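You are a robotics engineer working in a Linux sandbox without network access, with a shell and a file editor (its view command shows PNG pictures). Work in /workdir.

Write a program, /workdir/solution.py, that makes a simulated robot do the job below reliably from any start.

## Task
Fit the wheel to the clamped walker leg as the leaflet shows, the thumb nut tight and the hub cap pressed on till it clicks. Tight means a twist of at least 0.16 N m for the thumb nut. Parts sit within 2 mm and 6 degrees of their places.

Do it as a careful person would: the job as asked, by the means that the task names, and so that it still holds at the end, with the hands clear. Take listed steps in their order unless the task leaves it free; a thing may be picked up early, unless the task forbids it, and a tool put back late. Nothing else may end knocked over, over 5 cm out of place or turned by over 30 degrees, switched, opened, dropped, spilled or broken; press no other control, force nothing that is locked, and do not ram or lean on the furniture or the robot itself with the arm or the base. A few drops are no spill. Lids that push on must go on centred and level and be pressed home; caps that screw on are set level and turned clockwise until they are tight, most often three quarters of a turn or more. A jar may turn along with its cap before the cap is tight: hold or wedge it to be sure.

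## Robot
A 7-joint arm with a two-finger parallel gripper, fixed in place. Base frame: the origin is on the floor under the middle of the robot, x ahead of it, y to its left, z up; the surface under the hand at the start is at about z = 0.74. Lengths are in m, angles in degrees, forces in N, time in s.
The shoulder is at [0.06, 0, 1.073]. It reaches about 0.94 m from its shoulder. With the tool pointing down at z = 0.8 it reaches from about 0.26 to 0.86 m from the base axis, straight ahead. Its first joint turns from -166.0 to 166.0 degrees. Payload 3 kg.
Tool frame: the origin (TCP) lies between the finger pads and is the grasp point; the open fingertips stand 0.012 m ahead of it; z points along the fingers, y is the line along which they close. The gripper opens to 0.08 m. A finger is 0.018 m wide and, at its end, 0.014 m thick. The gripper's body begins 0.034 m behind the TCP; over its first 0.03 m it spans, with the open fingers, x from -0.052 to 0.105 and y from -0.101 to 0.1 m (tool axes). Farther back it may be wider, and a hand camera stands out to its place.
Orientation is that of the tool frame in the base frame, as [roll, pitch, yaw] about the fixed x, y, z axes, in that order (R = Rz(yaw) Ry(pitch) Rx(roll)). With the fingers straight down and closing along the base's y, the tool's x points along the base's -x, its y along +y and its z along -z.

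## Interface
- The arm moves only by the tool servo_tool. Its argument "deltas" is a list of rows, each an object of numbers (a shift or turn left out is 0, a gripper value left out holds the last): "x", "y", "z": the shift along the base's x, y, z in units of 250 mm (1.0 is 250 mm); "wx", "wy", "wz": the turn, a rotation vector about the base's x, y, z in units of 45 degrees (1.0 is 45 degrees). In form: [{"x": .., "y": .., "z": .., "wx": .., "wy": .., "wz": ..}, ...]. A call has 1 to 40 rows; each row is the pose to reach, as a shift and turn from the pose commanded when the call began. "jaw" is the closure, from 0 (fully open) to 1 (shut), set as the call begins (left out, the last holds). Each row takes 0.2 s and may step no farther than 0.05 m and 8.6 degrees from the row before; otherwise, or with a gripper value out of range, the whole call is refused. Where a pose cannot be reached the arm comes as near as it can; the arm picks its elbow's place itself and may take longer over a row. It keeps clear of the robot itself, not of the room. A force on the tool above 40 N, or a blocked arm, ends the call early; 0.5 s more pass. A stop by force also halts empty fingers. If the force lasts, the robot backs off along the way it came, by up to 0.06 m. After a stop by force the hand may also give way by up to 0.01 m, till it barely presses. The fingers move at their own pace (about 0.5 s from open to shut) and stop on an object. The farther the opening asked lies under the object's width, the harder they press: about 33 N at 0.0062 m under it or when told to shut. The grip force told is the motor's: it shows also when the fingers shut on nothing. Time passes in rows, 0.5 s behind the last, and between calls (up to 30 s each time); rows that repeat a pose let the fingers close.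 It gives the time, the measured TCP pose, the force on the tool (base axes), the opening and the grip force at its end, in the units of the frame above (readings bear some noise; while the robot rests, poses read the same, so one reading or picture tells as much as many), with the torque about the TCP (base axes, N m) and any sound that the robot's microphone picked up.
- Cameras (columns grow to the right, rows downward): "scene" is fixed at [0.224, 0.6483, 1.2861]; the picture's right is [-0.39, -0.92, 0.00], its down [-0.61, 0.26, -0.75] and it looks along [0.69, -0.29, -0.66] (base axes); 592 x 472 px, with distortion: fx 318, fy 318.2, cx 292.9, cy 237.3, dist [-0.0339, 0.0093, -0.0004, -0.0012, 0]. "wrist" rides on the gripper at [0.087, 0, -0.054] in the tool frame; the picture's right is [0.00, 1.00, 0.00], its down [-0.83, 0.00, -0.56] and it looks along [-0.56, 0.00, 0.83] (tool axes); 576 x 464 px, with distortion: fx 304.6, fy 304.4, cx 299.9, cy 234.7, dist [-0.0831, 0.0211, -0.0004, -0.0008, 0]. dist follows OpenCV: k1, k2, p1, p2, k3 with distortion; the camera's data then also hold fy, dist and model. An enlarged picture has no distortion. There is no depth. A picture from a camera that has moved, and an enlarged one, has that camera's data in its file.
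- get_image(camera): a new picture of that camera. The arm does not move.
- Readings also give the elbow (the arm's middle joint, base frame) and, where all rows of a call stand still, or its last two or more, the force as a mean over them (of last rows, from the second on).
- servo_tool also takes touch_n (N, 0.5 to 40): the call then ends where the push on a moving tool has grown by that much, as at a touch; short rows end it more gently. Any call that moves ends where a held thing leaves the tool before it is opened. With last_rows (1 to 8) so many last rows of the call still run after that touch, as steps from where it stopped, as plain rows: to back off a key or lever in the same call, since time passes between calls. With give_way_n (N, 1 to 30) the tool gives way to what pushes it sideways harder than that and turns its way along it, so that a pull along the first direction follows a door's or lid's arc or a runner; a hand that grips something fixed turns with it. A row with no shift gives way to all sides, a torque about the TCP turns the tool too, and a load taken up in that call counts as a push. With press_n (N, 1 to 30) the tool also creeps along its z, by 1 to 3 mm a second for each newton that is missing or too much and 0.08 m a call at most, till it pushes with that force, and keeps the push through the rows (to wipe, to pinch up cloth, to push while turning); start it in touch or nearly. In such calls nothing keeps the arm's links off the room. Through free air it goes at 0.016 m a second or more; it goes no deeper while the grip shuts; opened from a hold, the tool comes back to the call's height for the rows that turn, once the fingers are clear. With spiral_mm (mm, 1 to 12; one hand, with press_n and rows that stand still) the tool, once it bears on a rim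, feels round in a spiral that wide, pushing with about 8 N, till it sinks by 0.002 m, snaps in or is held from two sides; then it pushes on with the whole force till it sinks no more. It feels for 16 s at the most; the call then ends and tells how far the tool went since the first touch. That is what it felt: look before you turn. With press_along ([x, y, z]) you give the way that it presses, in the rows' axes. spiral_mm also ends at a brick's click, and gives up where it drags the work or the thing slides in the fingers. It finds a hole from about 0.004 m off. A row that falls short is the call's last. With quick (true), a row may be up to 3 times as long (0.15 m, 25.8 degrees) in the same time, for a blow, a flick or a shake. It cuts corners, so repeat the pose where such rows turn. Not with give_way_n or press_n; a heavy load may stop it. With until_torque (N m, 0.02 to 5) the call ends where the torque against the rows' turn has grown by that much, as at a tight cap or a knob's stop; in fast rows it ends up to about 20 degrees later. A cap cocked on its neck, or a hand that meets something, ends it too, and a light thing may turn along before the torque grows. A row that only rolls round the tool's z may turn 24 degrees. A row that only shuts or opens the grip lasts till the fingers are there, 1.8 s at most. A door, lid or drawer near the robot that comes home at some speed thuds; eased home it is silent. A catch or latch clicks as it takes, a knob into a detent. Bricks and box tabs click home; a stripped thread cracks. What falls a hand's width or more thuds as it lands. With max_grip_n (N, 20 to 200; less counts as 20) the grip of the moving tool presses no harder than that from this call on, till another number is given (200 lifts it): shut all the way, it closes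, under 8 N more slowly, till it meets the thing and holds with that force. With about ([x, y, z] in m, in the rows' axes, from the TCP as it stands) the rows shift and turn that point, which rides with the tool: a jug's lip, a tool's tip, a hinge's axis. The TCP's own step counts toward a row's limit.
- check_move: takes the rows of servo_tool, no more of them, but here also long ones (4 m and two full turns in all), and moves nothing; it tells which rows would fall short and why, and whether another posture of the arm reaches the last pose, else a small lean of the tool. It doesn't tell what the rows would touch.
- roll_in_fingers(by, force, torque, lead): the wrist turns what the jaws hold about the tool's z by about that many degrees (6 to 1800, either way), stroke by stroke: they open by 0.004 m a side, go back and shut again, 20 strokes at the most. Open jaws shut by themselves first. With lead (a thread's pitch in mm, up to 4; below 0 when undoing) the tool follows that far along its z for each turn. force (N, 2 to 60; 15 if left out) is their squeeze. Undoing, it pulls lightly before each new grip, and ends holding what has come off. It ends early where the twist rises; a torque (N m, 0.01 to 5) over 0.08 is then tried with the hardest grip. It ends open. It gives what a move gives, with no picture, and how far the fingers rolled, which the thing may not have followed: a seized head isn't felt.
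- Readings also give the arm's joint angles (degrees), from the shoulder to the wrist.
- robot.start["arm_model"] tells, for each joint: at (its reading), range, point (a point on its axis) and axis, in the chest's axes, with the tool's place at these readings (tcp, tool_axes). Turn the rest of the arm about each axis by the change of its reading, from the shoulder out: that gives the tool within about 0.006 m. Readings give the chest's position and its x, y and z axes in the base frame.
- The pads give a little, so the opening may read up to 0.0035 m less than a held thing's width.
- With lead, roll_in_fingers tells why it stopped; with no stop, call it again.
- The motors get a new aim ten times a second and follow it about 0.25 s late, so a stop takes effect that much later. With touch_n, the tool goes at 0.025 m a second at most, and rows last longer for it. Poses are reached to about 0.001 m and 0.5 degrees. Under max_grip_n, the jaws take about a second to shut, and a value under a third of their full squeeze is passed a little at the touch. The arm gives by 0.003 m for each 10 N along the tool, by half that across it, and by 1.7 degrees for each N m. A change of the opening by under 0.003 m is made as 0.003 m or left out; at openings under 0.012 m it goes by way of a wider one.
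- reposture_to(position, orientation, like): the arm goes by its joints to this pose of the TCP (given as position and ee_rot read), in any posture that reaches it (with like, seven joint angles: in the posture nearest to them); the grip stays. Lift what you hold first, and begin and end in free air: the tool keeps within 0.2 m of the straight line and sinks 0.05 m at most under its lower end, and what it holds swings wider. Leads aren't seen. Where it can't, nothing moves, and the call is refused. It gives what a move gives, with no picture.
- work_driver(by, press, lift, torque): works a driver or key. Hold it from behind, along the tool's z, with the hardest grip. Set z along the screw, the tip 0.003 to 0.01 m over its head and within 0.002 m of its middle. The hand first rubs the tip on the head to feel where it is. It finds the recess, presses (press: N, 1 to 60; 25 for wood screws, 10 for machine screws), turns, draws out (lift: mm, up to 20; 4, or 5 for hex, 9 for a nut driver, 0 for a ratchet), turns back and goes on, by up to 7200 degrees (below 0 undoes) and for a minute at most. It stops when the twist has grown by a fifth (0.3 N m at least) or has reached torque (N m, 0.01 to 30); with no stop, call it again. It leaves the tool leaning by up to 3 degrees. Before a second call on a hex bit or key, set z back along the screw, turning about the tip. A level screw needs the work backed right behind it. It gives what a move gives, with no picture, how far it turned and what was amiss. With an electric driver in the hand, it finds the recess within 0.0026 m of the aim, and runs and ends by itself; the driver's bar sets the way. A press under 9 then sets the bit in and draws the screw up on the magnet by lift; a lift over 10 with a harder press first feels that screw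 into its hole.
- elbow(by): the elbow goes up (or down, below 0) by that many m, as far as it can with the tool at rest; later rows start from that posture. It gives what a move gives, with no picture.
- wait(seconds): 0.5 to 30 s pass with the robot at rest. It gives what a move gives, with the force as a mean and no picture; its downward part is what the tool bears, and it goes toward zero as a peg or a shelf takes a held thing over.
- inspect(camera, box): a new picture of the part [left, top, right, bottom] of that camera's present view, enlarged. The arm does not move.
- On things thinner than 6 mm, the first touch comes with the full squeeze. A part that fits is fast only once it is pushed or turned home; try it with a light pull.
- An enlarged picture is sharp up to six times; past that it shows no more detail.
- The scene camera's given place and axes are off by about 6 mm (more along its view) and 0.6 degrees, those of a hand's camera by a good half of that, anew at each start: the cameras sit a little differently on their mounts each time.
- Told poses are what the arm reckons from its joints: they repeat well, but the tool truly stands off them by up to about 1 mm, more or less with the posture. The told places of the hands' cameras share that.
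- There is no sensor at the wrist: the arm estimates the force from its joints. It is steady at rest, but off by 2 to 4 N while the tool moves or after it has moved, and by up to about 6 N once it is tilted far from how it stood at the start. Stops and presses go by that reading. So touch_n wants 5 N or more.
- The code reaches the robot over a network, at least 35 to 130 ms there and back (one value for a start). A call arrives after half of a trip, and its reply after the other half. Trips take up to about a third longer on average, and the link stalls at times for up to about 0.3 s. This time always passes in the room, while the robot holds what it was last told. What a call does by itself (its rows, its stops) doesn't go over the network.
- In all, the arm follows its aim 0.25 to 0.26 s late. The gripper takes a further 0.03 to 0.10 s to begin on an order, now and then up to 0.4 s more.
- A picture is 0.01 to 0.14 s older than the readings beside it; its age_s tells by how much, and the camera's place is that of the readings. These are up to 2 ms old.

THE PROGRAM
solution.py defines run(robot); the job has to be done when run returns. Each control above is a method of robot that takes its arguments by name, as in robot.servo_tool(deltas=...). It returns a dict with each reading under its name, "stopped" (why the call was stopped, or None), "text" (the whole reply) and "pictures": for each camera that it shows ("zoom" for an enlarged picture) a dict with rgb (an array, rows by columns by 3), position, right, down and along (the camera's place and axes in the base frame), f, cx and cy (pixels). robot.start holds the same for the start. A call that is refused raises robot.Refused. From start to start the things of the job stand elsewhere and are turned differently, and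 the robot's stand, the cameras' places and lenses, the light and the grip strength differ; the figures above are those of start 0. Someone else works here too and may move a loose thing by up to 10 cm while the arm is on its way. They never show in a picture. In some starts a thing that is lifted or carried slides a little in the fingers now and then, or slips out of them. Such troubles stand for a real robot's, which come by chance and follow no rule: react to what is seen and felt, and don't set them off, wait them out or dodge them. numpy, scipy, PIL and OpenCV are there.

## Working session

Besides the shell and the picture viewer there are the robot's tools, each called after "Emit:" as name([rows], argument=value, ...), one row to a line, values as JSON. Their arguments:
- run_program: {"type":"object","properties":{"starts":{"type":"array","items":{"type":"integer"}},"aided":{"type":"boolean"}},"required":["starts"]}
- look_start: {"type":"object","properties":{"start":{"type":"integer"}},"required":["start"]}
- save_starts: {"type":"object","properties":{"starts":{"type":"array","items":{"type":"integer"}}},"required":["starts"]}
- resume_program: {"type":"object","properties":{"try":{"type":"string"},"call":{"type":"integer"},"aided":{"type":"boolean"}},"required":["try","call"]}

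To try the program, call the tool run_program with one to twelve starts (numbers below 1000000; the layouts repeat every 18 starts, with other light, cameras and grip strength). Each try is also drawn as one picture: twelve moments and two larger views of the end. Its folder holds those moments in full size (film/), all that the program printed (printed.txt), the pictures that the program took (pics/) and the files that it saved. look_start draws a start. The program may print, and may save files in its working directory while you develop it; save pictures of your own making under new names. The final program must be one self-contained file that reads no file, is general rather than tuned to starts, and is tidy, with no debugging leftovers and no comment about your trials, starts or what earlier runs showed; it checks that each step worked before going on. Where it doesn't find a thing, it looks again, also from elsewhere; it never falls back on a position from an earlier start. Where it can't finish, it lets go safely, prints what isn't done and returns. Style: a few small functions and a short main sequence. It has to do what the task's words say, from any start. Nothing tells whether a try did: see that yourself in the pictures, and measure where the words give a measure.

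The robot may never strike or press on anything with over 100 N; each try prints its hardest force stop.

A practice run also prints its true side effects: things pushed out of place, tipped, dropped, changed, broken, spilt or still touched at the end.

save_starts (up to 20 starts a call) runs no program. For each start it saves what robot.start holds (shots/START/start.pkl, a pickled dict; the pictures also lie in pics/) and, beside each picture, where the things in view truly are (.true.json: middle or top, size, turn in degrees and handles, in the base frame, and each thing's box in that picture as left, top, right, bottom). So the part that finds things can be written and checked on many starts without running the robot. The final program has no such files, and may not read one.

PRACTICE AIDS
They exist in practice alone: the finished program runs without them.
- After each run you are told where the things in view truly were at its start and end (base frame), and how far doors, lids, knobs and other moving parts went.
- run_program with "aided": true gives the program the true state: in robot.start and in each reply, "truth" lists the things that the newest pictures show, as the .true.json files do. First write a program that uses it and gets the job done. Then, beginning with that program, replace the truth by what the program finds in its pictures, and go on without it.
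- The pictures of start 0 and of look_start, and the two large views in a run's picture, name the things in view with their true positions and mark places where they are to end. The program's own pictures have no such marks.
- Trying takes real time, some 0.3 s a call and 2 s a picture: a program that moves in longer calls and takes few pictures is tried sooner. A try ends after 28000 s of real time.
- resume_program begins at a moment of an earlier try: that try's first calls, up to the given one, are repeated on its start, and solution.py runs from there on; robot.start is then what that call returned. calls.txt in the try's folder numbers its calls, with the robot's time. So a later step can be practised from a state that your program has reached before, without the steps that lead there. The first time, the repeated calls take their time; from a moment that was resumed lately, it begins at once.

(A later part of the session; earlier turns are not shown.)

```bash
cd /workdir && cat src/c_arm.py src/d_bench.py
```

```text
# ---------------------------------------------------------------- arm and camera

class Arm:
    """Moves the tool to poses in the base frame and keeps the latest readings."""

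    def __init__(self, robot):
        self.robot = robot
        self.shoulder = np.add(robot.start["chest position"], robot.start["arm_model"]["point"][0])
        self.holding = None
        self.read(robot.start)
        self.aim_here()

    def read(self, reply):
        self.reply = reply
        self.place = np.array(reply["position"], float)
        self.axes = Rotation.from_euler("xyz", reply["ee_rot"], degrees=True).as_matrix()
        self.force = np.array(reply["ft_force"], float)
        self.opening = reply["grip_width"]

    def aim_here(self):
        self.aim, self.aim_axes = self.place, self.axes

    def row(self, place, axes):
        rotation = Rotation.from_matrix(axes @ self.aim_axes.T).as_rotvec(degrees=True)
        values = np.r_[(place - self.aim) / 0.25, rotation / 45]
        return dict(zip(("x", "y", "z", "wx", "wy", "wz"), values.tolist()))

    def follow(self, poses, **options):
        """Run through poses; tells whether the tool got to the last one."""
        for first in range(0, len(poses), 16):
            batch = poses[first:first + 16]
            self.read(self.robot.servo_tool(deltas=[self.row(*pose) for pose in batch], **options))
            self.aim, self.aim_axes = batch[-1]
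            cut_short = self.reply["stopped"] or "short by" in self.reply["text"]
            if cut_short:
                self.aim_here()
            self.check_hold()
            if cut_short:
                return False
        return True

    def move(self, place, axes=None, step=0.035, rest=0, **options):
        """Go straight to a pose in rows of this step, and rest there for some rows."""
        axes = self.aim_axes if axes is None else axes
        shift = place - self.aim
        rotation = Rotation.from_matrix(axes @ self.aim_axes.T).as_rotvec(degrees=True)
        count = int(max(norm(shift) / step, norm(rotation) / 8)) + 1
        shares = np.minimum(np.arange(1, count + rest + 1) / count, 1)
        return self.follow([(self.aim + shift * share, turn(rotation, share) @ self.aim_axes)
                            for share in shares], **options)

    def settle(self, place, axes=None):
        """Go to a pose in free air and take out what the arm misses it by."""
        axes = self.aim_axes if axes is None else axes
        self.move(place, axes, rest=2)
        for _ in range(2):
            skew = np.degrees(Rotation.from_matrix(axes @ self.axes.T).magnitude())
            if norm((place - self.place) * [1, 1, 0.5]) < 0.6 * MM and skew < 0.6:
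                break
            self.aim_here()
            self.move(place, axes, rest=2)

    def lower(self, z, force, step=2 * MM):
        """Go straight down to this height or till the push grows by force; tells whether it got there."""
        return self.move(at_height(self.aim, z), step=step, touch_n=force)

    def can_reach(self, *poses):
        reply = self.robot.check_move(deltas=[self.row(*pose) for pose in poses])
        return "would fall short" not in reply["text"]

    def within_reach(self, place):
        """The nearest place at this height that the arm reaches with ease."""
        out = (place - self.shoulder) * [1, 1, 0]
        return place - unit(out) * (norm(out) - np.clip(norm(out), 0.3, EASY_REACH))

    def open_to(self, width):
        self.holding = None
        self.read(self.robot.servo_tool(deltas=[{}] * 2, jaw=float(np.clip(1 - width / 0.08, 0, 1))))

    def grip(self, part, force=200):
        self.read(self.robot.servo_tool(deltas=[{}] * 5, jaw=1.0, max_grip_n=force))
        self.holding = part
        self.check_hold()

    def check_hold(self):
        part = self.holding
        if part and not -4.5 * MM < self.opening - part.width < 2 * MM:
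            self.open_to(max(part.width, self.opening) + GRIP_ROOM)
            raise Missed(f"the {part.name} is not in the fingers")


class Camera:
    """The hand camera, placed by the tool's pose and its own mount."""

    def __init__(self, arm):
        self.arm = arm
        self.lens = arm.robot.start["pictures"]["wrist"]
        place, axes = camera_pose(self.lens)
        self.offset, self.tilt = (place - arm.place) @ arm.axes, arm.axes.T @ axes

    def view(self, picture):
        arm = self.arm
        return View(picture, arm.place + arm.axes @ self.offset, arm.axes @ self.tilt)

    def whole(self):
        return self.view(self.arm.robot.get_image(camera="wrist")["pictures"]["wrist"])

    def enlarged(self, middle, width):
        size = np.array(self.lens["rgb"].shape[1::-1])
        half = np.clip(width / size[0], 1 / 6, 0.95) * size / 2
        middle = np.clip(middle, half, size - half)
        box = np.round(np.r_[middle - half, middle + half]).astype(int).tolist()
        return self.view(self.arm.robot.inspect(camera="wrist", box=box)["pictures"]["zoom"])

    def close_up(self, point, radius):
        """An enlarged picture of what lies within a radius of a point."""
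        view = self.view(self.lens)
        depth = max((point - view.place) @ view.axes[:, 2], 0.05)
        return self.enlarged(view.pixels(point), 2.3 * radius * view.focal[0] / depth)

    def tiles(self):
        """Enlarged pictures that cover the view above the fingers."""
        height, width = self.lens["rgb"].shape[:2]
        return [self.enlarged(np.array([x * width, y * height]), 0.37 * width)
                for y in (0.18, 0.52) for x in (0.5, 0.18, 0.82)]

    def calibrate(self, rings, views, poses, centres):
        """Correct the mount so that views of level rings agree; gives their place, or None."""
        edges = [[ring_edges(view, ring, centre, UP, 0.4 * MM)[0] for ring in rings]
                 for view, centre in zip(views, centres)]
        centre = np.median(centres, axis=0)

        def mount(x):
            return self.offset + x[:3] * 3 * MM, self.tilt @ turn(x[3:6], 0.4)

        def misfits(x):
            offset, tilt = mount(x)
            parts = []
            for view, (place, axes), found in zip(views, poses, edges):
                view.place, view.axes = place + axes @ offset, axes @ tilt
                parts += [ring_misfit(view, ring, pixels, centre + x[6:] * MM, UP)
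                          for ring, pixels in zip(rings, found)]
            return np.concatenate(parts)

        x = least_squares(lambda x: np.r_[misfits(x) / MM, x[:6]], np.zeros(9), loss="soft_l1").x
        misfit = np.percentile(np.abs(misfits(x)), 90)
        if misfit < 0.5 * MM:
            self.offset, self.tilt = mount(x)
            return centre + x[6:] * MM
        return None


# ---------------------------------------------------------------- the bench

# Where to look for parts: along and across the board from its middle, and the swing of the view.
VIEWPOINTS = ((0, 0, 0), (0.08, 0, 40), (-0.08, 0, -40), (0.25, 0, 0), (0, 0.15, 0), (0, -0.1, 0), (-0.25, 0, 0))


def board_outline(view, centre, half):
    """Middle, axes and size of the largest green patch; its y axis points away from the leg."""
    step = 2.5 * MM
    grid = plane_grid(centre, np.eye(3), half, step)
    colours = view.colours(grid)
    green = greenness(colours)
    least = max(0.1, 0.5 * np.median(green[green > 0.11])) if (green > 0.11).any() else 1
    mask = cv2.morphologyEx((green > least).astype(np.uint8), cv2.MORPH_OPEN, np.ones((3, 3)))
    count, labels, stats, _ = cv2.connectedComponentsWithStats(mask)
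    if count < 2 or stats[1:, cv2.CC_STAT_AREA].max() * step ** 2 < 0.01:
        return None
    patch = grid[labels == 1 + stats[1:, cv2.CC_STAT_AREA].argmax()][:, :2]
    middle, size, angle = cv2.minAreaRect(patch.astype(np.float32))
    frame = turn(UP, angle if size[0] > size[1] else angle + 90)
    middle = at_height(middle, centre[2])

    def green_at_leg(frame):
        plate = plane_grid(middle + frame @ [*AXLE_ON_BOARD - [0.09, 0], 0], frame, (0.1, 0.025), step)
        return np.mean(greenness(view.colours(plate)) > least)

    return middle, min(frame, frame @ turn(UP, 180), key=green_at_leg), np.sort(size)[::-1]


class Bench:
    """What is known of the work place, and the looking that keeps it up to date."""

    def __init__(self, arm):
        self.arm, self.camera = arm, Camera(arm)
        self.board = np.array([0.0, 0.0, 0.74 + BOARD_THICKNESS])  # the middle of its top
        self.frame = np.eye(3)                                     # x along the leg, towards the axle
        self.axle = self.board + AXLE_HEIGHT * UP                  # its tip
        self.places = {part: [] for part in LOOSE_PARTS}           # last seen, likeliest first
        self.pegs = []
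        self.fitted = []

    @property
    def yaw(self):
        """The yaw at which the camera looks across the board at the leg."""
        return heading(-self.frame[:, 1])

    @property
    def travel_height(self):
        return self.axle[2] + 0.05

    def travel(self, place, axes):
        """Go up, across above everything on the board, and down."""
        arm = self.arm
        if arm.place[2] < self.travel_height - 5 * MM:
            arm.move(at_height(arm.aim, self.travel_height), step=0.025)
        arm.move(at_height(place, max(place[2], self.travel_height)), axes, rest=1)
        if place[2] < self.travel_height:
            arm.move(place, axes, step=0.025, rest=1)

    def hover(self, point, yaw, height, back=0.0, lean=0.0):
        """Bring the TCP this high over a point and back from it, to look at it."""
        place = point + height * UP - back * turn(UP, yaw)[:, 0]
        self.travel(self.arm.within_reach(place), pointing_down(yaw, lean))

    def yaw_within_range(self, place, yaw):
        """The nearest yaw that the wrist joint allows at a place."""
        outward = heading(place - self.arm.shoulder)
        return outward + np.clip(wrapped(yaw - outward), -95, 140)

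    # -- the board

    def glimpse_board(self, views):
        for view in views:
            outline = board_outline(view, at_height(self.arm.shoulder, self.board[2]), 1.1)
            if outline:
                yield outline

    def find_board(self):
        pictures = self.arm.robot.start["pictures"].values()
        seen = list(self.glimpse_board(View(picture, *camera_pose(picture)) for picture in pictures))
        guesses = [middle for middle, _, size in sorted(seen, key=lambda outline: -outline[2].prod())]
        guesses += [at_height(self.arm.shoulder + 0.6 * turn(UP, angle)[:, 0], self.board[2])
                    for angle in (45, 0, -45, -90, 0, 90)]
        for middle in guesses:
            yaw = heading(middle - self.arm.shoulder)
            for _ in range(3):
                self.hover(middle, self.yaw_within_range(middle, yaw), 0.36, back=0.11)
                outline = board_outline(self.camera.whole(), middle, 0.5)
                if outline is None:
                    break
                middle, frame, size = outline
                if np.abs(size + 0.008 - BOARD_SIZE).max() < 0.022:  # its edges blur
                    self.board, self.frame = middle, frame
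                    self.axle = middle + frame @ [*AXLE_ON_BOARD, AXLE_HEIGHT]
                    return
                yaw = yaw + wrapped(2 * (heading(frame[:, 1]) - yaw)) / 2
        raise Stuck("the kit board is not to be seen")

    # -- loose parts

    def floor_at(self, place):
        """The height of the board, or of the table beside it."""
        on_board = (np.abs((place - self.board) @ self.frame)[:2] < BOARD_SIZE / 2).all()
        return self.board[2] - (0 if on_board else BOARD_THICKNESS)

    def on_leg(self, place):
        along, across, _ = (place - self.axle) @ self.frame
        return any(first < along < last and abs(across) < half for first, last, half, _ in LEG_BOXES)

    def to_fit(self, part):
        """How many of this part are not on the axle yet."""
        return sum(step.part is part and step not in self.fitted for step in STEPS)

    def lying(self):
        """The loose parts with their likeliest places."""
        return [(part, place) for part in LOOSE_PARTS for place in self.places[part][:self.to_fit(part)]]

    def survey(self, along=0.0, across=0.0, swing=0.0):
        """Look down on the board, or on a spot beside its middle, and note where parts lie."""
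        middle = self.board + self.frame @ [along, across, 0]
        self.hover(middle, self.yaw_within_range(middle, self.yaw + swing), 0.30, back=0.06)
        tiles = self.camera.tiles()
        self.places = {part: [] for part in LOOSE_PARTS}
        for part in filter(self.to_fit, LOOSE_PARTS):
            rest = PEG_HEIGHT if part in (BEARING, WASHER) else 0.0
            found = spot_parts(tiles, part, middle + (rest + part.height) * UP, self.frame, (0.32, 0.2))
            taken = self.lying()
            found.sort(key=lambda place: any(apart(place, spot) < other.radius for other, spot in taken))
            self.places[part] = [place for place in found if not self.on_leg(place)][:self.to_fit(part) + 1]

    def look_closely(self, part, place):
        """The part, if it lies about here at a height that fits it."""
        seen = find_part(self.camera.close_up(place, part.radius + 16 * MM), part, [(place, UP)], 14 * MM)
        if seen is None:
            return None
        rest = seen.centre[2] - part.height - self.floor_at(seen.centre)
        on_peg = part in (BEARING, WASHER) and abs(rest - PEG_HEIGHT) < 3 * MM
        return seen if on_peg or abs(rest) < 3 * MM else None

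    def obstacles(self, besides, fitted):
        """Points on the tops of all things but the one at a place, with these steps done."""
        points = [plane_grid(at_height(self.axle + self.frame[:, 0] * (first + last) / 2, self.board[2] + height),
                             self.frame, ((last - first) / 2, half), 4 * MM).reshape(-1, 3)
                  for first, last, half, height in LEG_BOXES]
        points += [disc(self.axle, AXLE_RADIUS)]
        points += [disc(self.axle + step.seat * UP, step.part.radius) for step in fitted]
        tops = [(part.radius, place) for part, place in self.lying()] + [(AXLE_RADIUS, peg) for peg in self.pegs]
        points += [disc(place, radius) for radius, place in tops if apart(place, besides) > 10 * MM]
        return np.vstack(points)

    def free_spot(self, part, near):
        """The nearest place on the board with room all round, out from under the fitted wheel."""
        spots = plane_grid(self.board, self.frame, BOARD_SIZE / 2 - 0.04, 0.01).reshape(-1, 3)
        room = cKDTree(self.obstacles(near, STEPS[:3])[:, :2]).query(spots[:, :2])[0] - part.radius
        good = (apart(spots, self.axle) > 0.145) & (apart(spots, self.arm.shoulder) < EASY_REACH)
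        cost = apart(spots, near) + 10 * np.maximum(0.04 - room, 0)
        return at_height(spots[good][cost[good].argmin()], self.board[2] + part.height)

    # -- exact measures

    def sight_from_around(self, place):
        """Views of a bearing from several sides, with the tool's poses and where each puts it."""
        looks = []
        for swing, height, back, lean in ((0, 0.16, -0.06, 0), (0, 0.08, 0, 0), (-45, 0.08, 0, 0),
                                          (0, 0.12, 0.06, 22), (90, 0.08, 0, 0)):
            self.hover(place, self.yaw_within_range(place, self.yaw + swing), height, back, lean)
            view = self.camera.close_up(place, 0.025)
            seen = find_part(view, BEARING, [(place, UP)], 0.014)
            if seen is None:
                return None
            place = seen.centre
            looks.append((view, (self.arm.place, self.arm.axes), place))
        return looks

    def calibrate_camera(self):
        """Find how the camera sits on the hand, and the board's height."""
        for viewpoint in VIEWPOINTS:
            self.survey(*viewpoint)
            for place in self.places[BEARING][:2]:
                looks = self.sight_from_around(place)
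                top = self.camera.calibrate(BEARING.rings, *zip(*looks)) if looks else None
                if top is not None:
                    rise = top[2] - BEARING.height - self.board[2]
                    rise -= PEG_HEIGHT if rise > PEG_HEIGHT / 2 else 0
                    self.board, self.axle = self.board + rise * UP, self.axle + rise * UP
                    return
        raise Stuck("no bearing is to be seen clearly")

    def find_axle(self):
        for swings in ((-40, 50, 0), (-20, 25, 70)):
            views = []
            for swing in swings:
                self.hover(self.axle, self.yaw_within_range(self.axle, self.yaw + swing), 0.05)
                views.append(self.camera.close_up(self.axle - 0.03 * UP, 0.042))
            maps = [ring_scores([view], AXLE_RINGS, self.axle, np.eye(3), 0.02, 0.25 * MM) for view in views]
            found = peaks(maps[0][0], np.mean([scores for _, scores in maps], axis=0), 0.3, 9)
            if found:
                rough = found[0][1]
                self.axle = fit_rings(views, AXLE_RINGS, rough, UP, (2 * MM, 0.05), rough).centre
                return
        raise Stuck("the axle is not to be seen clearly")

    def height_on_axle(self, step):
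        """How far above its seat the step's part sits on the axle, or None; follows the axle's tip."""
        part, seat = step.part, self.axle + step.seat * UP
        top = max(part.height, step.seat + 10 * MM)
        for swing in (0, 45):
            self.hover(self.axle, self.yaw_within_range(self.axle, self.yaw + swing), 0.05)
            view = self.camera.close_up(seat + (top - step.seat) / 3 * UP, part.radius + (top - step.seat) / 2)
            guesses = [(self.axle + z * UP, UP) for z in np.arange(step.seat, top, 6 * MM)]
            seen = find_part(view, part, guesses, 4 * MM, self.axle)
            if seen and apart(seen.centre, self.axle) < 4 * MM:
                if swing == 0 and step.seat < 0:
                    self.follow_tip(view)
                ray = seen.centre - view.place
                return view.place[2] + ray[2] * apart(self.axle, view.place) / norm(ray[:2]) - seat[2]
        return None

    def follow_tip(self, view):
        """The leg may have shifted a little on the board."""
        found = peaks(*ring_scores([view], AXLE_RINGS[:1], self.axle, np.eye(3), 2.5 * MM, 0.2 * MM), 0.4, 9)
        if found:
            shift = found[0][1] - self.axle
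            self.axle = self.axle + shift * (1.0 if norm(shift) > MM else 0.4)
```

```bash
cd /workdir && cat src/e_hand.py src/f_steps.py src/dev.py
```

```text
# ---------------------------------------------------------------- picking and carrying

Grasp = namedtuple("Grasp", "place yaw lean")
Hold = namedtuple("Hold", "centre axis lean")  # a held part's place and axis in tool axes


def clearance(points, place, axes, opening):
    """The least gap between these points and the hand as it comes straight down to a pose."""
    boxes = list(HAND_BOXES)
    for side in (-1, 1):
        for thick, first, last in ((14 * MM, -8 * MM, FINGERTIP), (27 * MM, -PALM, -8 * MM)):
            inner, outer = sorted(side * (opening / 2 + np.array([0, thick])))
            boxes.append(((-10 * MM, inner, first), (10 * MM, outer, last)))
    local = np.vstack([(points - place - rise * UP) @ axes for rise in np.arange(0, 0.11, 0.02)])
    return min(norm(local - np.clip(local, low, high), axis=1).min(initial=1.0) for low, high in boxes)


def grip_place(bench, part, top, lean):
    """Where the TCP is to grip a part, its fingertips no lower than the surface."""
    tips = FINGERTIP * np.cos(np.radians(lean)) + 9 * MM * np.sin(np.radians(lean))
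    return at_height(top, max(top[2] + part.grip, bench.floor_at(top) + tips - 0.5 * MM))


def grasps(bench, part, top, fitted):
    """The grasps of a part that keep the hand clear with these steps done, best first."""
    points = bench.obstacles(top, fitted)
    points = points[apart(points, top) < 0.17]
    for lean in (0, 8, 16, 24):
        place, options = grip_place(bench, part, top, lean), []
        for swing in range(-130, 131, 10):
            yaw = bench.yaw_within_range(top, bench.yaw + swing)
            axes = pointing_down(yaw, lean)
            if apart(place - WRIST * axes[:, 2], bench.arm.shoulder) < EASY_REACH:
                gap = clearance(points, place, axes, part.width + GRIP_ROOM)
                if gap > 3 * MM:
                    options.append((abs(swing) - 15 * min(gap / MM, 10), yaw))
        yield from (Grasp(place, yaw, lean) for _, yaw in sorted(options))


def plan_grasp(bench, part, top):
    for grasp in grasps(bench, part, top, bench.fitted):
        axes = pointing_down(grasp.yaw, grasp.lean)
        if bench.arm.can_reach((grasp.place + LOOK_HEIGHT * UP, axes), (grasp.place, axes)):
            return grasp
    return None


def approach(bench, part, place):
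    """Bring the hand over a part said to lie here; gives its sighting and the grasp, or None."""
    for _ in range(3):
        grasp = plan_grasp(bench, part, place)
        if grasp is None:
            return None
        bench.arm.open_to(part.width + GRIP_ROOM)
        bench.travel(grasp.place + LOOK_HEIGHT * UP, pointing_down(grasp.yaw, grasp.lean))
        seen = bench.look_closely(part, place)
        if seen is None:
            return None
        if apart(seen.centre, place) < 4 * MM:
            return seen, grasp._replace(place=grip_place(bench, part, seen.centre, grasp.lean))
        place = seen.centre
    return None


def search(bench, part):
    """Try the known places of a part, then look over the bench from one spot after another."""
    for viewpoint in (None,) + VIEWPOINTS:
        if viewpoint:
            bench.survey(*viewpoint)
        while bench.places[part]:
            found = approach(bench, part, bench.places[part].pop(0))
            if found:
                return found
    raise Stuck(f"the {part.name} is not to be found where the hand can take it")


def pick(bench, part):
    """Find a part, grip it and lift it; gives how it sits in the fingers."""
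    arm = bench.arm
    seen, grasp = search(bench, part)
    arm.settle(grasp.place + 0.025 * UP)
    arm.lower(grasp.place[2], 8, step=4 * MM)
    if arm.place[2] > grasp.place[2] + 2 * MM:
        raise Missed(f"the fingers met something beside the {part.name}")
    arm.grip(part)
    del bench.places[part][bench.to_fit(part) - 1:]
    if seen.centre[2] - part.height > bench.floor_at(seen.centre) + PEG_HEIGHT / 2:
        bench.pegs.append(seen.centre)
    hold = Hold((seen.centre - arm.place) @ arm.axes * [1, 0, 1], UP @ arm.axes, grasp.lean)
    arm.move(arm.aim + 0.015 * UP, step=5 * MM)
    return hold


def measure_hold(bench, part, hold):
    """Look at how a part sits in the fingers now, in case it has slid."""
    arm = bench.arm
    centre = arm.place + arm.axes @ hold.centre
    view = bench.camera.close_up(centre, part.radius + 8 * MM)
    guesses = [(centre, turn(arm.axes[:, 1], tilt) @ arm.axes @ hold.axis) for tilt in (0, -8, 8, -16, 16)]
    seen = find_part(view, part, guesses, 8 * MM)
    if seen is None:
        return hold
    centre, axis = (seen.centre - arm.place) @ arm.axes * [1, 0, 1], seen.axis @ arm.axes
    ray = unit(centre - bench.camera.offset)  # the picture says least about the distance
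    centre = centre + ray * np.clip((hold.centre[0] - centre[0]) / ray[0], -1.2 * MM, 1.2 * MM)
    return Hold(centre, axis if norm(axis - hold.axis) > np.radians(3.5) else hold.axis, hold.lean)


def carry(bench, part, hold, spot, yaw):
    """Carry a part over a spot and stand it upright there, its top at the spot's height."""
    arm = bench.arm
    bench.travel(at_height(spot, bench.travel_height), pointing_down(yaw, hold.lean))
    hold = measure_hold(bench, part, hold)
    axes = frame_on(arm.aim_axes @ hold.axis).T @ arm.aim_axes
    place = spot - axes @ hold.centre
    arm.move(at_height(place, arm.aim[2]), axes)
    arm.settle(place, axes)
    return hold


def let_go(arm, part):
    arm.open_to(part.width + 9 * MM)
    arm.move(arm.aim + 0.02 * UP, step=7 * MM)


def set_aside(bench, part, hold):
    """Put the held part down where there is room for the hand."""
    arm = bench.arm
    spot = bench.free_spot(part, arm.place)
    grasp = next((grasp for grasp in grasps(bench, part, spot, bench.fitted) if grasp.lean >= hold.lean), None)
    carry(bench, part, hold, spot + 0.025 * UP, grasp.yaw if grasp else bench.yaw)
    arm.lower(arm.aim[2] - 0.026, 6)
    let_go(arm, part)
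    bench.places[part].insert(0, spot)


def make_room_for_wheel(bench):
    """Move away the parts that the fitted wheel would hang over."""
    for part, place in bench.lying():
        if part is not WHEEL and bench.places[part][0] is place:
            grasp = next(grasps(bench, part, place, STEPS[:3]), None)
            if grasp is None or grasp.lean:
                set_aside(bench, part, pick(bench, part))


# ---------------------------------------------------------------- the steps

def bring_to_axle(bench, part, clear):
    """Fetch a part and hold it upright over the axle, its underside this far over the tip."""
    hold = pick(bench, part)
    if part is NUT and hold.lean:
        set_aside(bench, part, hold)
        hold = pick(bench, part)
    return carry(bench, part, hold, bench.axle + (part.height + clear) * UP, bench.yaw)


def thread_on(arm, z):
    """Lower the held part along the axle to this height of the TCP, easing it off any catch."""
    start = arm.aim
    for nudge in np.vstack([0.7 * MM * circle(4), 1.3 * MM * circle(6)]):
        arm.lower(z, 9)
        if arm.place[2] < z + 1.5 * MM:
            return True
        arm.move(arm.aim + 3 * MM * UP)
        arm.settle(at_height(start + nudge, arm.aim[2]))
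    return False


def slide_on(bench, step):
    """Take a part down the axle as far as the fingers can go, and let it go."""
    arm, part = bench.arm, step.part
    bring_to_axle(bench, part, 4 * MM)
    over_top = arm.aim[2] - (bench.axle[2] + part.height + 4 * MM)
    lowest = bench.axle[2] - PALM + 5 * MM
    if WHEEL_STEP in bench.fitted:
        lowest = bench.axle[2] + WHEEL_STEP.seat + FINGERTIP + 1.5 * MM
    thread_on(arm, max(bench.axle[2] + step.seat + over_top, lowest))
    if arm.place[2] - over_top - part.height > bench.axle[2] - 4 * MM:
        set_aside(bench, part, Hold(np.array([0, 0, over_top]), -UP, 0))
        raise Missed(f"the {step.name} would not go over the axle's tip")
    let_go(arm, part)
    return True


def push_home(bench, step, height):
    """Straddle the axle with the fingertips and press a hanging part down level, twice crosswise."""
    arm = bench.arm
    arm.open_to(13 * MM)
    for swing in (60, 0):
        axes = pointing_down(bench.yaw_within_range(bench.axle, bench.yaw + swing))
        arm.settle(bench.axle + (max(step.seat + height, -0.02) + FINGERTIP + 8 * MM) * UP, axes)
        start = arm.aim
        arm.lower(bench.axle[2] + max(step.seat + FINGERTIP - 5 * MM, 4 * MM - PALM), 9)
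        arm.move(start, step=0.02)
    return True


def twists_while_turning(arm, angle):
    """Turn the tool clockwise in small steps; gives the torque read at each."""
    twists = []
    for _ in range(round(angle / 3)):
        arm.move(arm.aim, turn(UP, -3) @ arm.aim_axes, rest=1)
        twists.append(arm.reply["wrist_torque"][2])
    return twists


def turn_nut_home(bench, place):
    """Turn the nut on till the fingers slide round it; gives the twist that it stands."""
    arm = bench.arm
    arm.settle(place, pointing_down(bench.yaw_within_range(place, bench.yaw - 40) + 90))
    unloaded = np.mean(twists_while_turning(arm, 21))
    arm.grip(NUT, NUT_GRIP_N)
    twists = twists_while_turning(arm, 69)
    arm.open_to(NUT.width + GRIP_ROOM)
    return np.convolve(twists, np.ones(3) / 3, "valid").max() - unloaded


def tighten(bench):
    """Run the started nut down its thread; tells whether it proved tight."""
    arm = bench.arm
    for _ in range(7):
        arm.holding = None
        arm.read(arm.robot.roll_in_fingers(by=720, force=15, torque=1.4 * TIGHT_NM, lead=THREAD_PITCH_MM))
        arm.aim_here()
        place = at_height(bench.axle, arm.place[2])
        if arm.reply["stopped"] and turn_nut_home(bench, place) > 1.4 * TIGHT_NM:
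            return True
        arm.settle(place, pointing_down(bench.yaw))
    return False


def screw_on(bench, step):
    arm = bench.arm
    bring_to_axle(bench, NUT, 4 * MM)
    arm.lower(arm.aim[2] - 10 * MM, 5, step=1 * MM)
    arm.follow([(arm.aim, arm.aim_axes)] * 8, press_n=5)
    return tighten(bench)


def screw_home(bench, step, height):
    bench.arm.open_to(NUT.width + GRIP_ROOM)
    bench.arm.settle(bench.axle + (step.seat + height + NUT.grip) * UP, pointing_down(bench.yaw))
    return tighten(bench)


def press_till_click(arm, reach):
    """Go down to a touch within reach and press harder and harder; tells whether a click was heard."""
    arm.lower(arm.aim[2] - reach, 5)
    for _ in range(16):
        if "heard: snap" in arm.reply["text"] or arm.force[2] > 32:
            break
        arm.move(arm.aim - 1.4 * MM * UP, rest=1)
    clicked = "heard: snap" in arm.reply["text"]
    arm.move(arm.place, arm.aim_axes)
    return clicked


def press_on(bench, step):
    bring_to_axle(bench, CAP, 8 * MM)
    clicked = press_till_click(bench.arm, 12 * MM)
    let_go(bench.arm, CAP)
    return clicked


def press_home(bench, step, height):
    bench.arm.open_to(13 * MM)
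    bench.arm.settle(bench.axle + (step.seat + height + FINGERTIP + 8 * MM) * UP, pointing_down(bench.yaw))
    return press_till_click(bench.arm, 10 * MM)


def do_step(bench, step):
    """Put a part on, and work it home till it is seen on its seat and proved fast."""
    put_on, drive_home = {NUT: (screw_on, screw_home), CAP: (press_on, press_home)}.get(
        step.part, (slide_on, push_home))
    height = None
    for _ in range(8):
        try:
            if step is WHEEL_STEP and height is None:
                make_room_for_wheel(bench)
            fast = put_on(bench, step) if height is None else drive_home(bench, step, height)
        except Missed as trouble:
            print(f"Another attempt is needed: {trouble}.")
            fast = step.seat < 0
        height = bench.height_on_axle(step)
        if height is None:
            bench.survey()
        elif fast and abs(height) < SEAT_TOLERANCE:
            bench.fitted.append(step)
            return
    raise Stuck(f"the {step.name} would not go home")


def withdraw(bench):
    arm = bench.arm
    arm.move(at_height(arm.aim, max(arm.aim[2], bench.travel_height + 0.08)), step=0.025)


def run(robot):
    bench = Bench(Arm(robot))
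    try:
        bench.find_board()
        bench.calibrate_camera()
        bench.find_axle()
        bench.survey()
        for step in STEPS:
            do_step(bench, step)
        print("The wheel is fitted, the thumb nut is tight and the hub cap has clicked on.")
    except (Stuck, robot.Refused) as trouble:
        print(f"Stopped: {trouble}. Not done:", ", ".join(step.name for step in STEPS if step not in bench.fitted))
    withdraw(bench)


# ---- development logging
import pickle as _pk, time as _tm, functools as _ft
np.set_printoptions(precision=4, suppress=True, linewidth=200)
TAG=['start']; _LOG=[]; _ARM=[None]; _FITS=[]
def _t(): return f"[{_ARM[0].reply['t']:6.1f}]" if _ARM[0] else ''
def _f(x):
    if isinstance(x,Part) or isinstance(x,Step): return x.name
    if isinstance(x,Sighting): return f"S({np.round(x.centre,4)} tilt {tilt_of(x.axis):.1f} q{x.quality:.2f})"
    if isinstance(x,Hold): return f"H({np.round(x.centre*1000,1)} ax {np.round(np.degrees(x.axis[:2]),1)} lean {x.lean})"
    if isinstance(x,Grasp): return f"G({np.round(x.place,4)} yaw {x.yaw:.0f} lean {x.lean})"
    if isinstance(x,(Bench,Arm,View,Camera)): return ''
    if isinstance(x,tuple): return ' '.join(map(_f,x))
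    if isinstance(x,(float,np.floating)): return f'{x:.4f}'
    if isinstance(x,np.ndarray): return str(np.round(x,4))
    return str(x)
def _trace(owner,name,after=None,args=True):
    f=owner[name] if isinstance(owner,dict) else getattr(owner,name)
    @_ft.wraps(f)
    def g(*a,**k):
        old=TAG[0]; TAG[0]=name+':'+' '.join(x.name for x in a if isinstance(x,(Part,Step)))
        try: r=f(*a,**k)
        finally: TAG[0]=old
        print(_t(),name,_f(a) if args else '','->',_f(r),after(*a) if after else '')
        return r
    if isinstance(owner,dict): owner[name]=g
    else: setattr(owner,name,g)
_view0=Camera.view
def _view(self, picture):
    v=_view0(self,picture)
    if picture is not self.lens:
        _LOG.append(dict(tag=TAG[0],pic={k:(x if k!='rgb' else cv2.imencode('.png',x)[1]) for k,x in dict(picture).items()},place=v.place,axes=v.axes,p=self.arm.place,R=self.arm.axes,t=self.arm.reply['t'],calls=[]))
    return v
Camera.view=_view
_find0=find_part
def find_part(view,part,guesses,half,*a,**k):
    r=_find0(view,part,guesses,half,*a,**k)
    _LOG[-1]['calls'].append((part.name,guesses,half,a,None if r is None else tuple(r)))
    if r is None: print(_t(),'   NOT SEEN',part.name,TAG[0],'pic',len(_LOG)-1)
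    elif not TAG[0].startswith(('look_c','calib','sight')): print(_t(),'   seen',_f(r),'pic',len(_LOG)-1)
    return r
_read0=Arm.read
def _read(self,reply):
    _read0(self,reply); _ARM[0]=self
    txt=reply.get('text','')
    extra=[l for l in txt.split('\n') if l.startswith(('heard','stopped','strokes')) or 'short by' in l]
    if extra: print(_t(),'   !',' | '.join(l.split(';')[0].replace('the force on the tool changed by as much as was asked','touch') for l in extra)[:200],self.place,self.force,self.opening)
Arm.read=_read
_trace(Bench,'find_board',lambda b:f'{b.board} yaw {b.yaw:.1f}')
_trace(Bench,'survey',lambda b,*a:'; '.join(f'{p.name} {np.round(np.array(v)[:,:2],3).tolist()}' for p,v in b.places.items() if v))
_trace(Bench,'calibrate_camera',lambda b:f'{b.camera.offset} {b.board}')
_trace(Bench,'find_axle',lambda b:f'{b.axle}')
_trace(Bench,'look_closely')
_trace(Bench,'height_on_axle',lambda b,*a:f'axle {b.axle}')
_G=globals()
_trace(_G,'plan_grasp')
_trace(_G,'measure_hold')
_trace(_G,'set_aside',lambda b,p,*a:f'{b.places[p][0]}')
_trace(_G,'thread_on',lambda a,*x:f'{a.place} {a.force}')
_trace(_G,'push_home')
_trace(_G,'turn_nut_home')
_trace(_G,'twists_while_turning',lambda a,*x:f'grip {a.reply["grasp_force"]}')
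_run0=run
import builtins as _b
_OUT=[]
def print(*a):
    s=' '.join(map(str,a)); _OUT.append(s)
    if not s.startswith('['): _b.print(_t(),s)
def run(robot):
    t=_tm.time()
    try: _run0(robot)
    finally:
        open('trace.txt','w').write('\n'.join(_OUT)+'\n')
        _pk.dump(_LOG,open('log.pkl','wb')); print('pictures',len(_LOG),'cpu',round(_tm.process_time(),1),'wall',round(_tm.time()-t))
```

```bash
cd /workdir && ls runs | tail -30 && ls shots | wc -l && ls runs/017_start113 runs/017_start113/pics | head -30 && awk 'length>110 {print FILENAME": "FNR": "length}' src/[a-f]_*.py && cat pics.py mont.py
```

```text
013_start0
013_start13
013_start3
013_start5
014_start5
015_start5
016_start1
016_start10
016_start11
016_start12
016_start14
016_start15
016_start2
016_start4
016_start6
016_start7
016_start8
016_start9
017_start113
017_start114
017_start115
017_start116
017_start117
017_start118
017_start119
017_start120
017_start131
017_start16
017_start17
017_start7
18
runs/017_start113:
calls.txt
film
film.png
log.pkl
pics
printed.txt
solution.py
trace.txt

runs/017_start113/pics:
000_scene.json
000_scene.png
000_wrist.json
000_wrist.png
002_wrist.json
002_wrist.png
004_zoom.json
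004_zoom.png
005_zoom.json
005_zoom.png
006_zoom.json
006_zoom.png
007_zoom.json
007_zoom.png
008_zoom.json
008_zoom.png
009_zoom.json
009_zoom.png
013_zoom.json
src/d_bench.py: 4: 113
src/d_bench.py: 142: 114
src/d_bench.py: 147: 113
src/d_bench.py: 209: 111
src/e_hand.py: 130: 111
src/f_steps.py: 164: 115
import sys,pickle,cv2,numpy as np
L=pickle.load(open(f'runs/{sys.argv[1]}/log.pkl','rb'))
ims=[]
for i in map(int,sys.argv[3:]):
    im=cv2.imdecode(L[i]['pic']['rgb'],1)[...,::-1].copy()
    cv2.putText(im,f"{i} {L[i]['tag']}",(5,18),0,.55,(0,255,255),1); ims.append(cv2.resize(im,(480,387)))
c=int(sys.argv[2])
while len(ims)%c: ims.append(ims[0]*0)
cv2.imwrite('/tmp/m.png',np.vstack([np.hstack(ims[i:i+c]) for i in range(0,len(ims),c)]))
import sys, cv2, numpy as np
def mont(files, out, cols=2, scale=1.0):
    ims=[cv2.imread(f) if isinstance(f,str) else f for f in files]
    ims=[cv2.resize(i,None,fx=scale,fy=scale,interpolation=cv2.INTER_AREA if scale<1 else cv2.INTER_CUBIC) for i in ims]
    h=max(i.shape[0] for i in ims); w=max(i.shape[1] for i in ims)
    rows=(len(ims)+cols-1)//cols
    M=np.zeros((rows*h,cols*w,3),np.uint8)
    for k,i in enumerate(ims):
        M[k//cols*h:k//cols*h+i.shape[0],k%cols*w:k%cols*w+i.shape[1]]=i
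    cv2.imwrite(out,M)
if __name__=='__main__':
    mont(sys.argv[4:],sys.argv[1],int(sys.argv[2]),float(sys.argv[3]))
```

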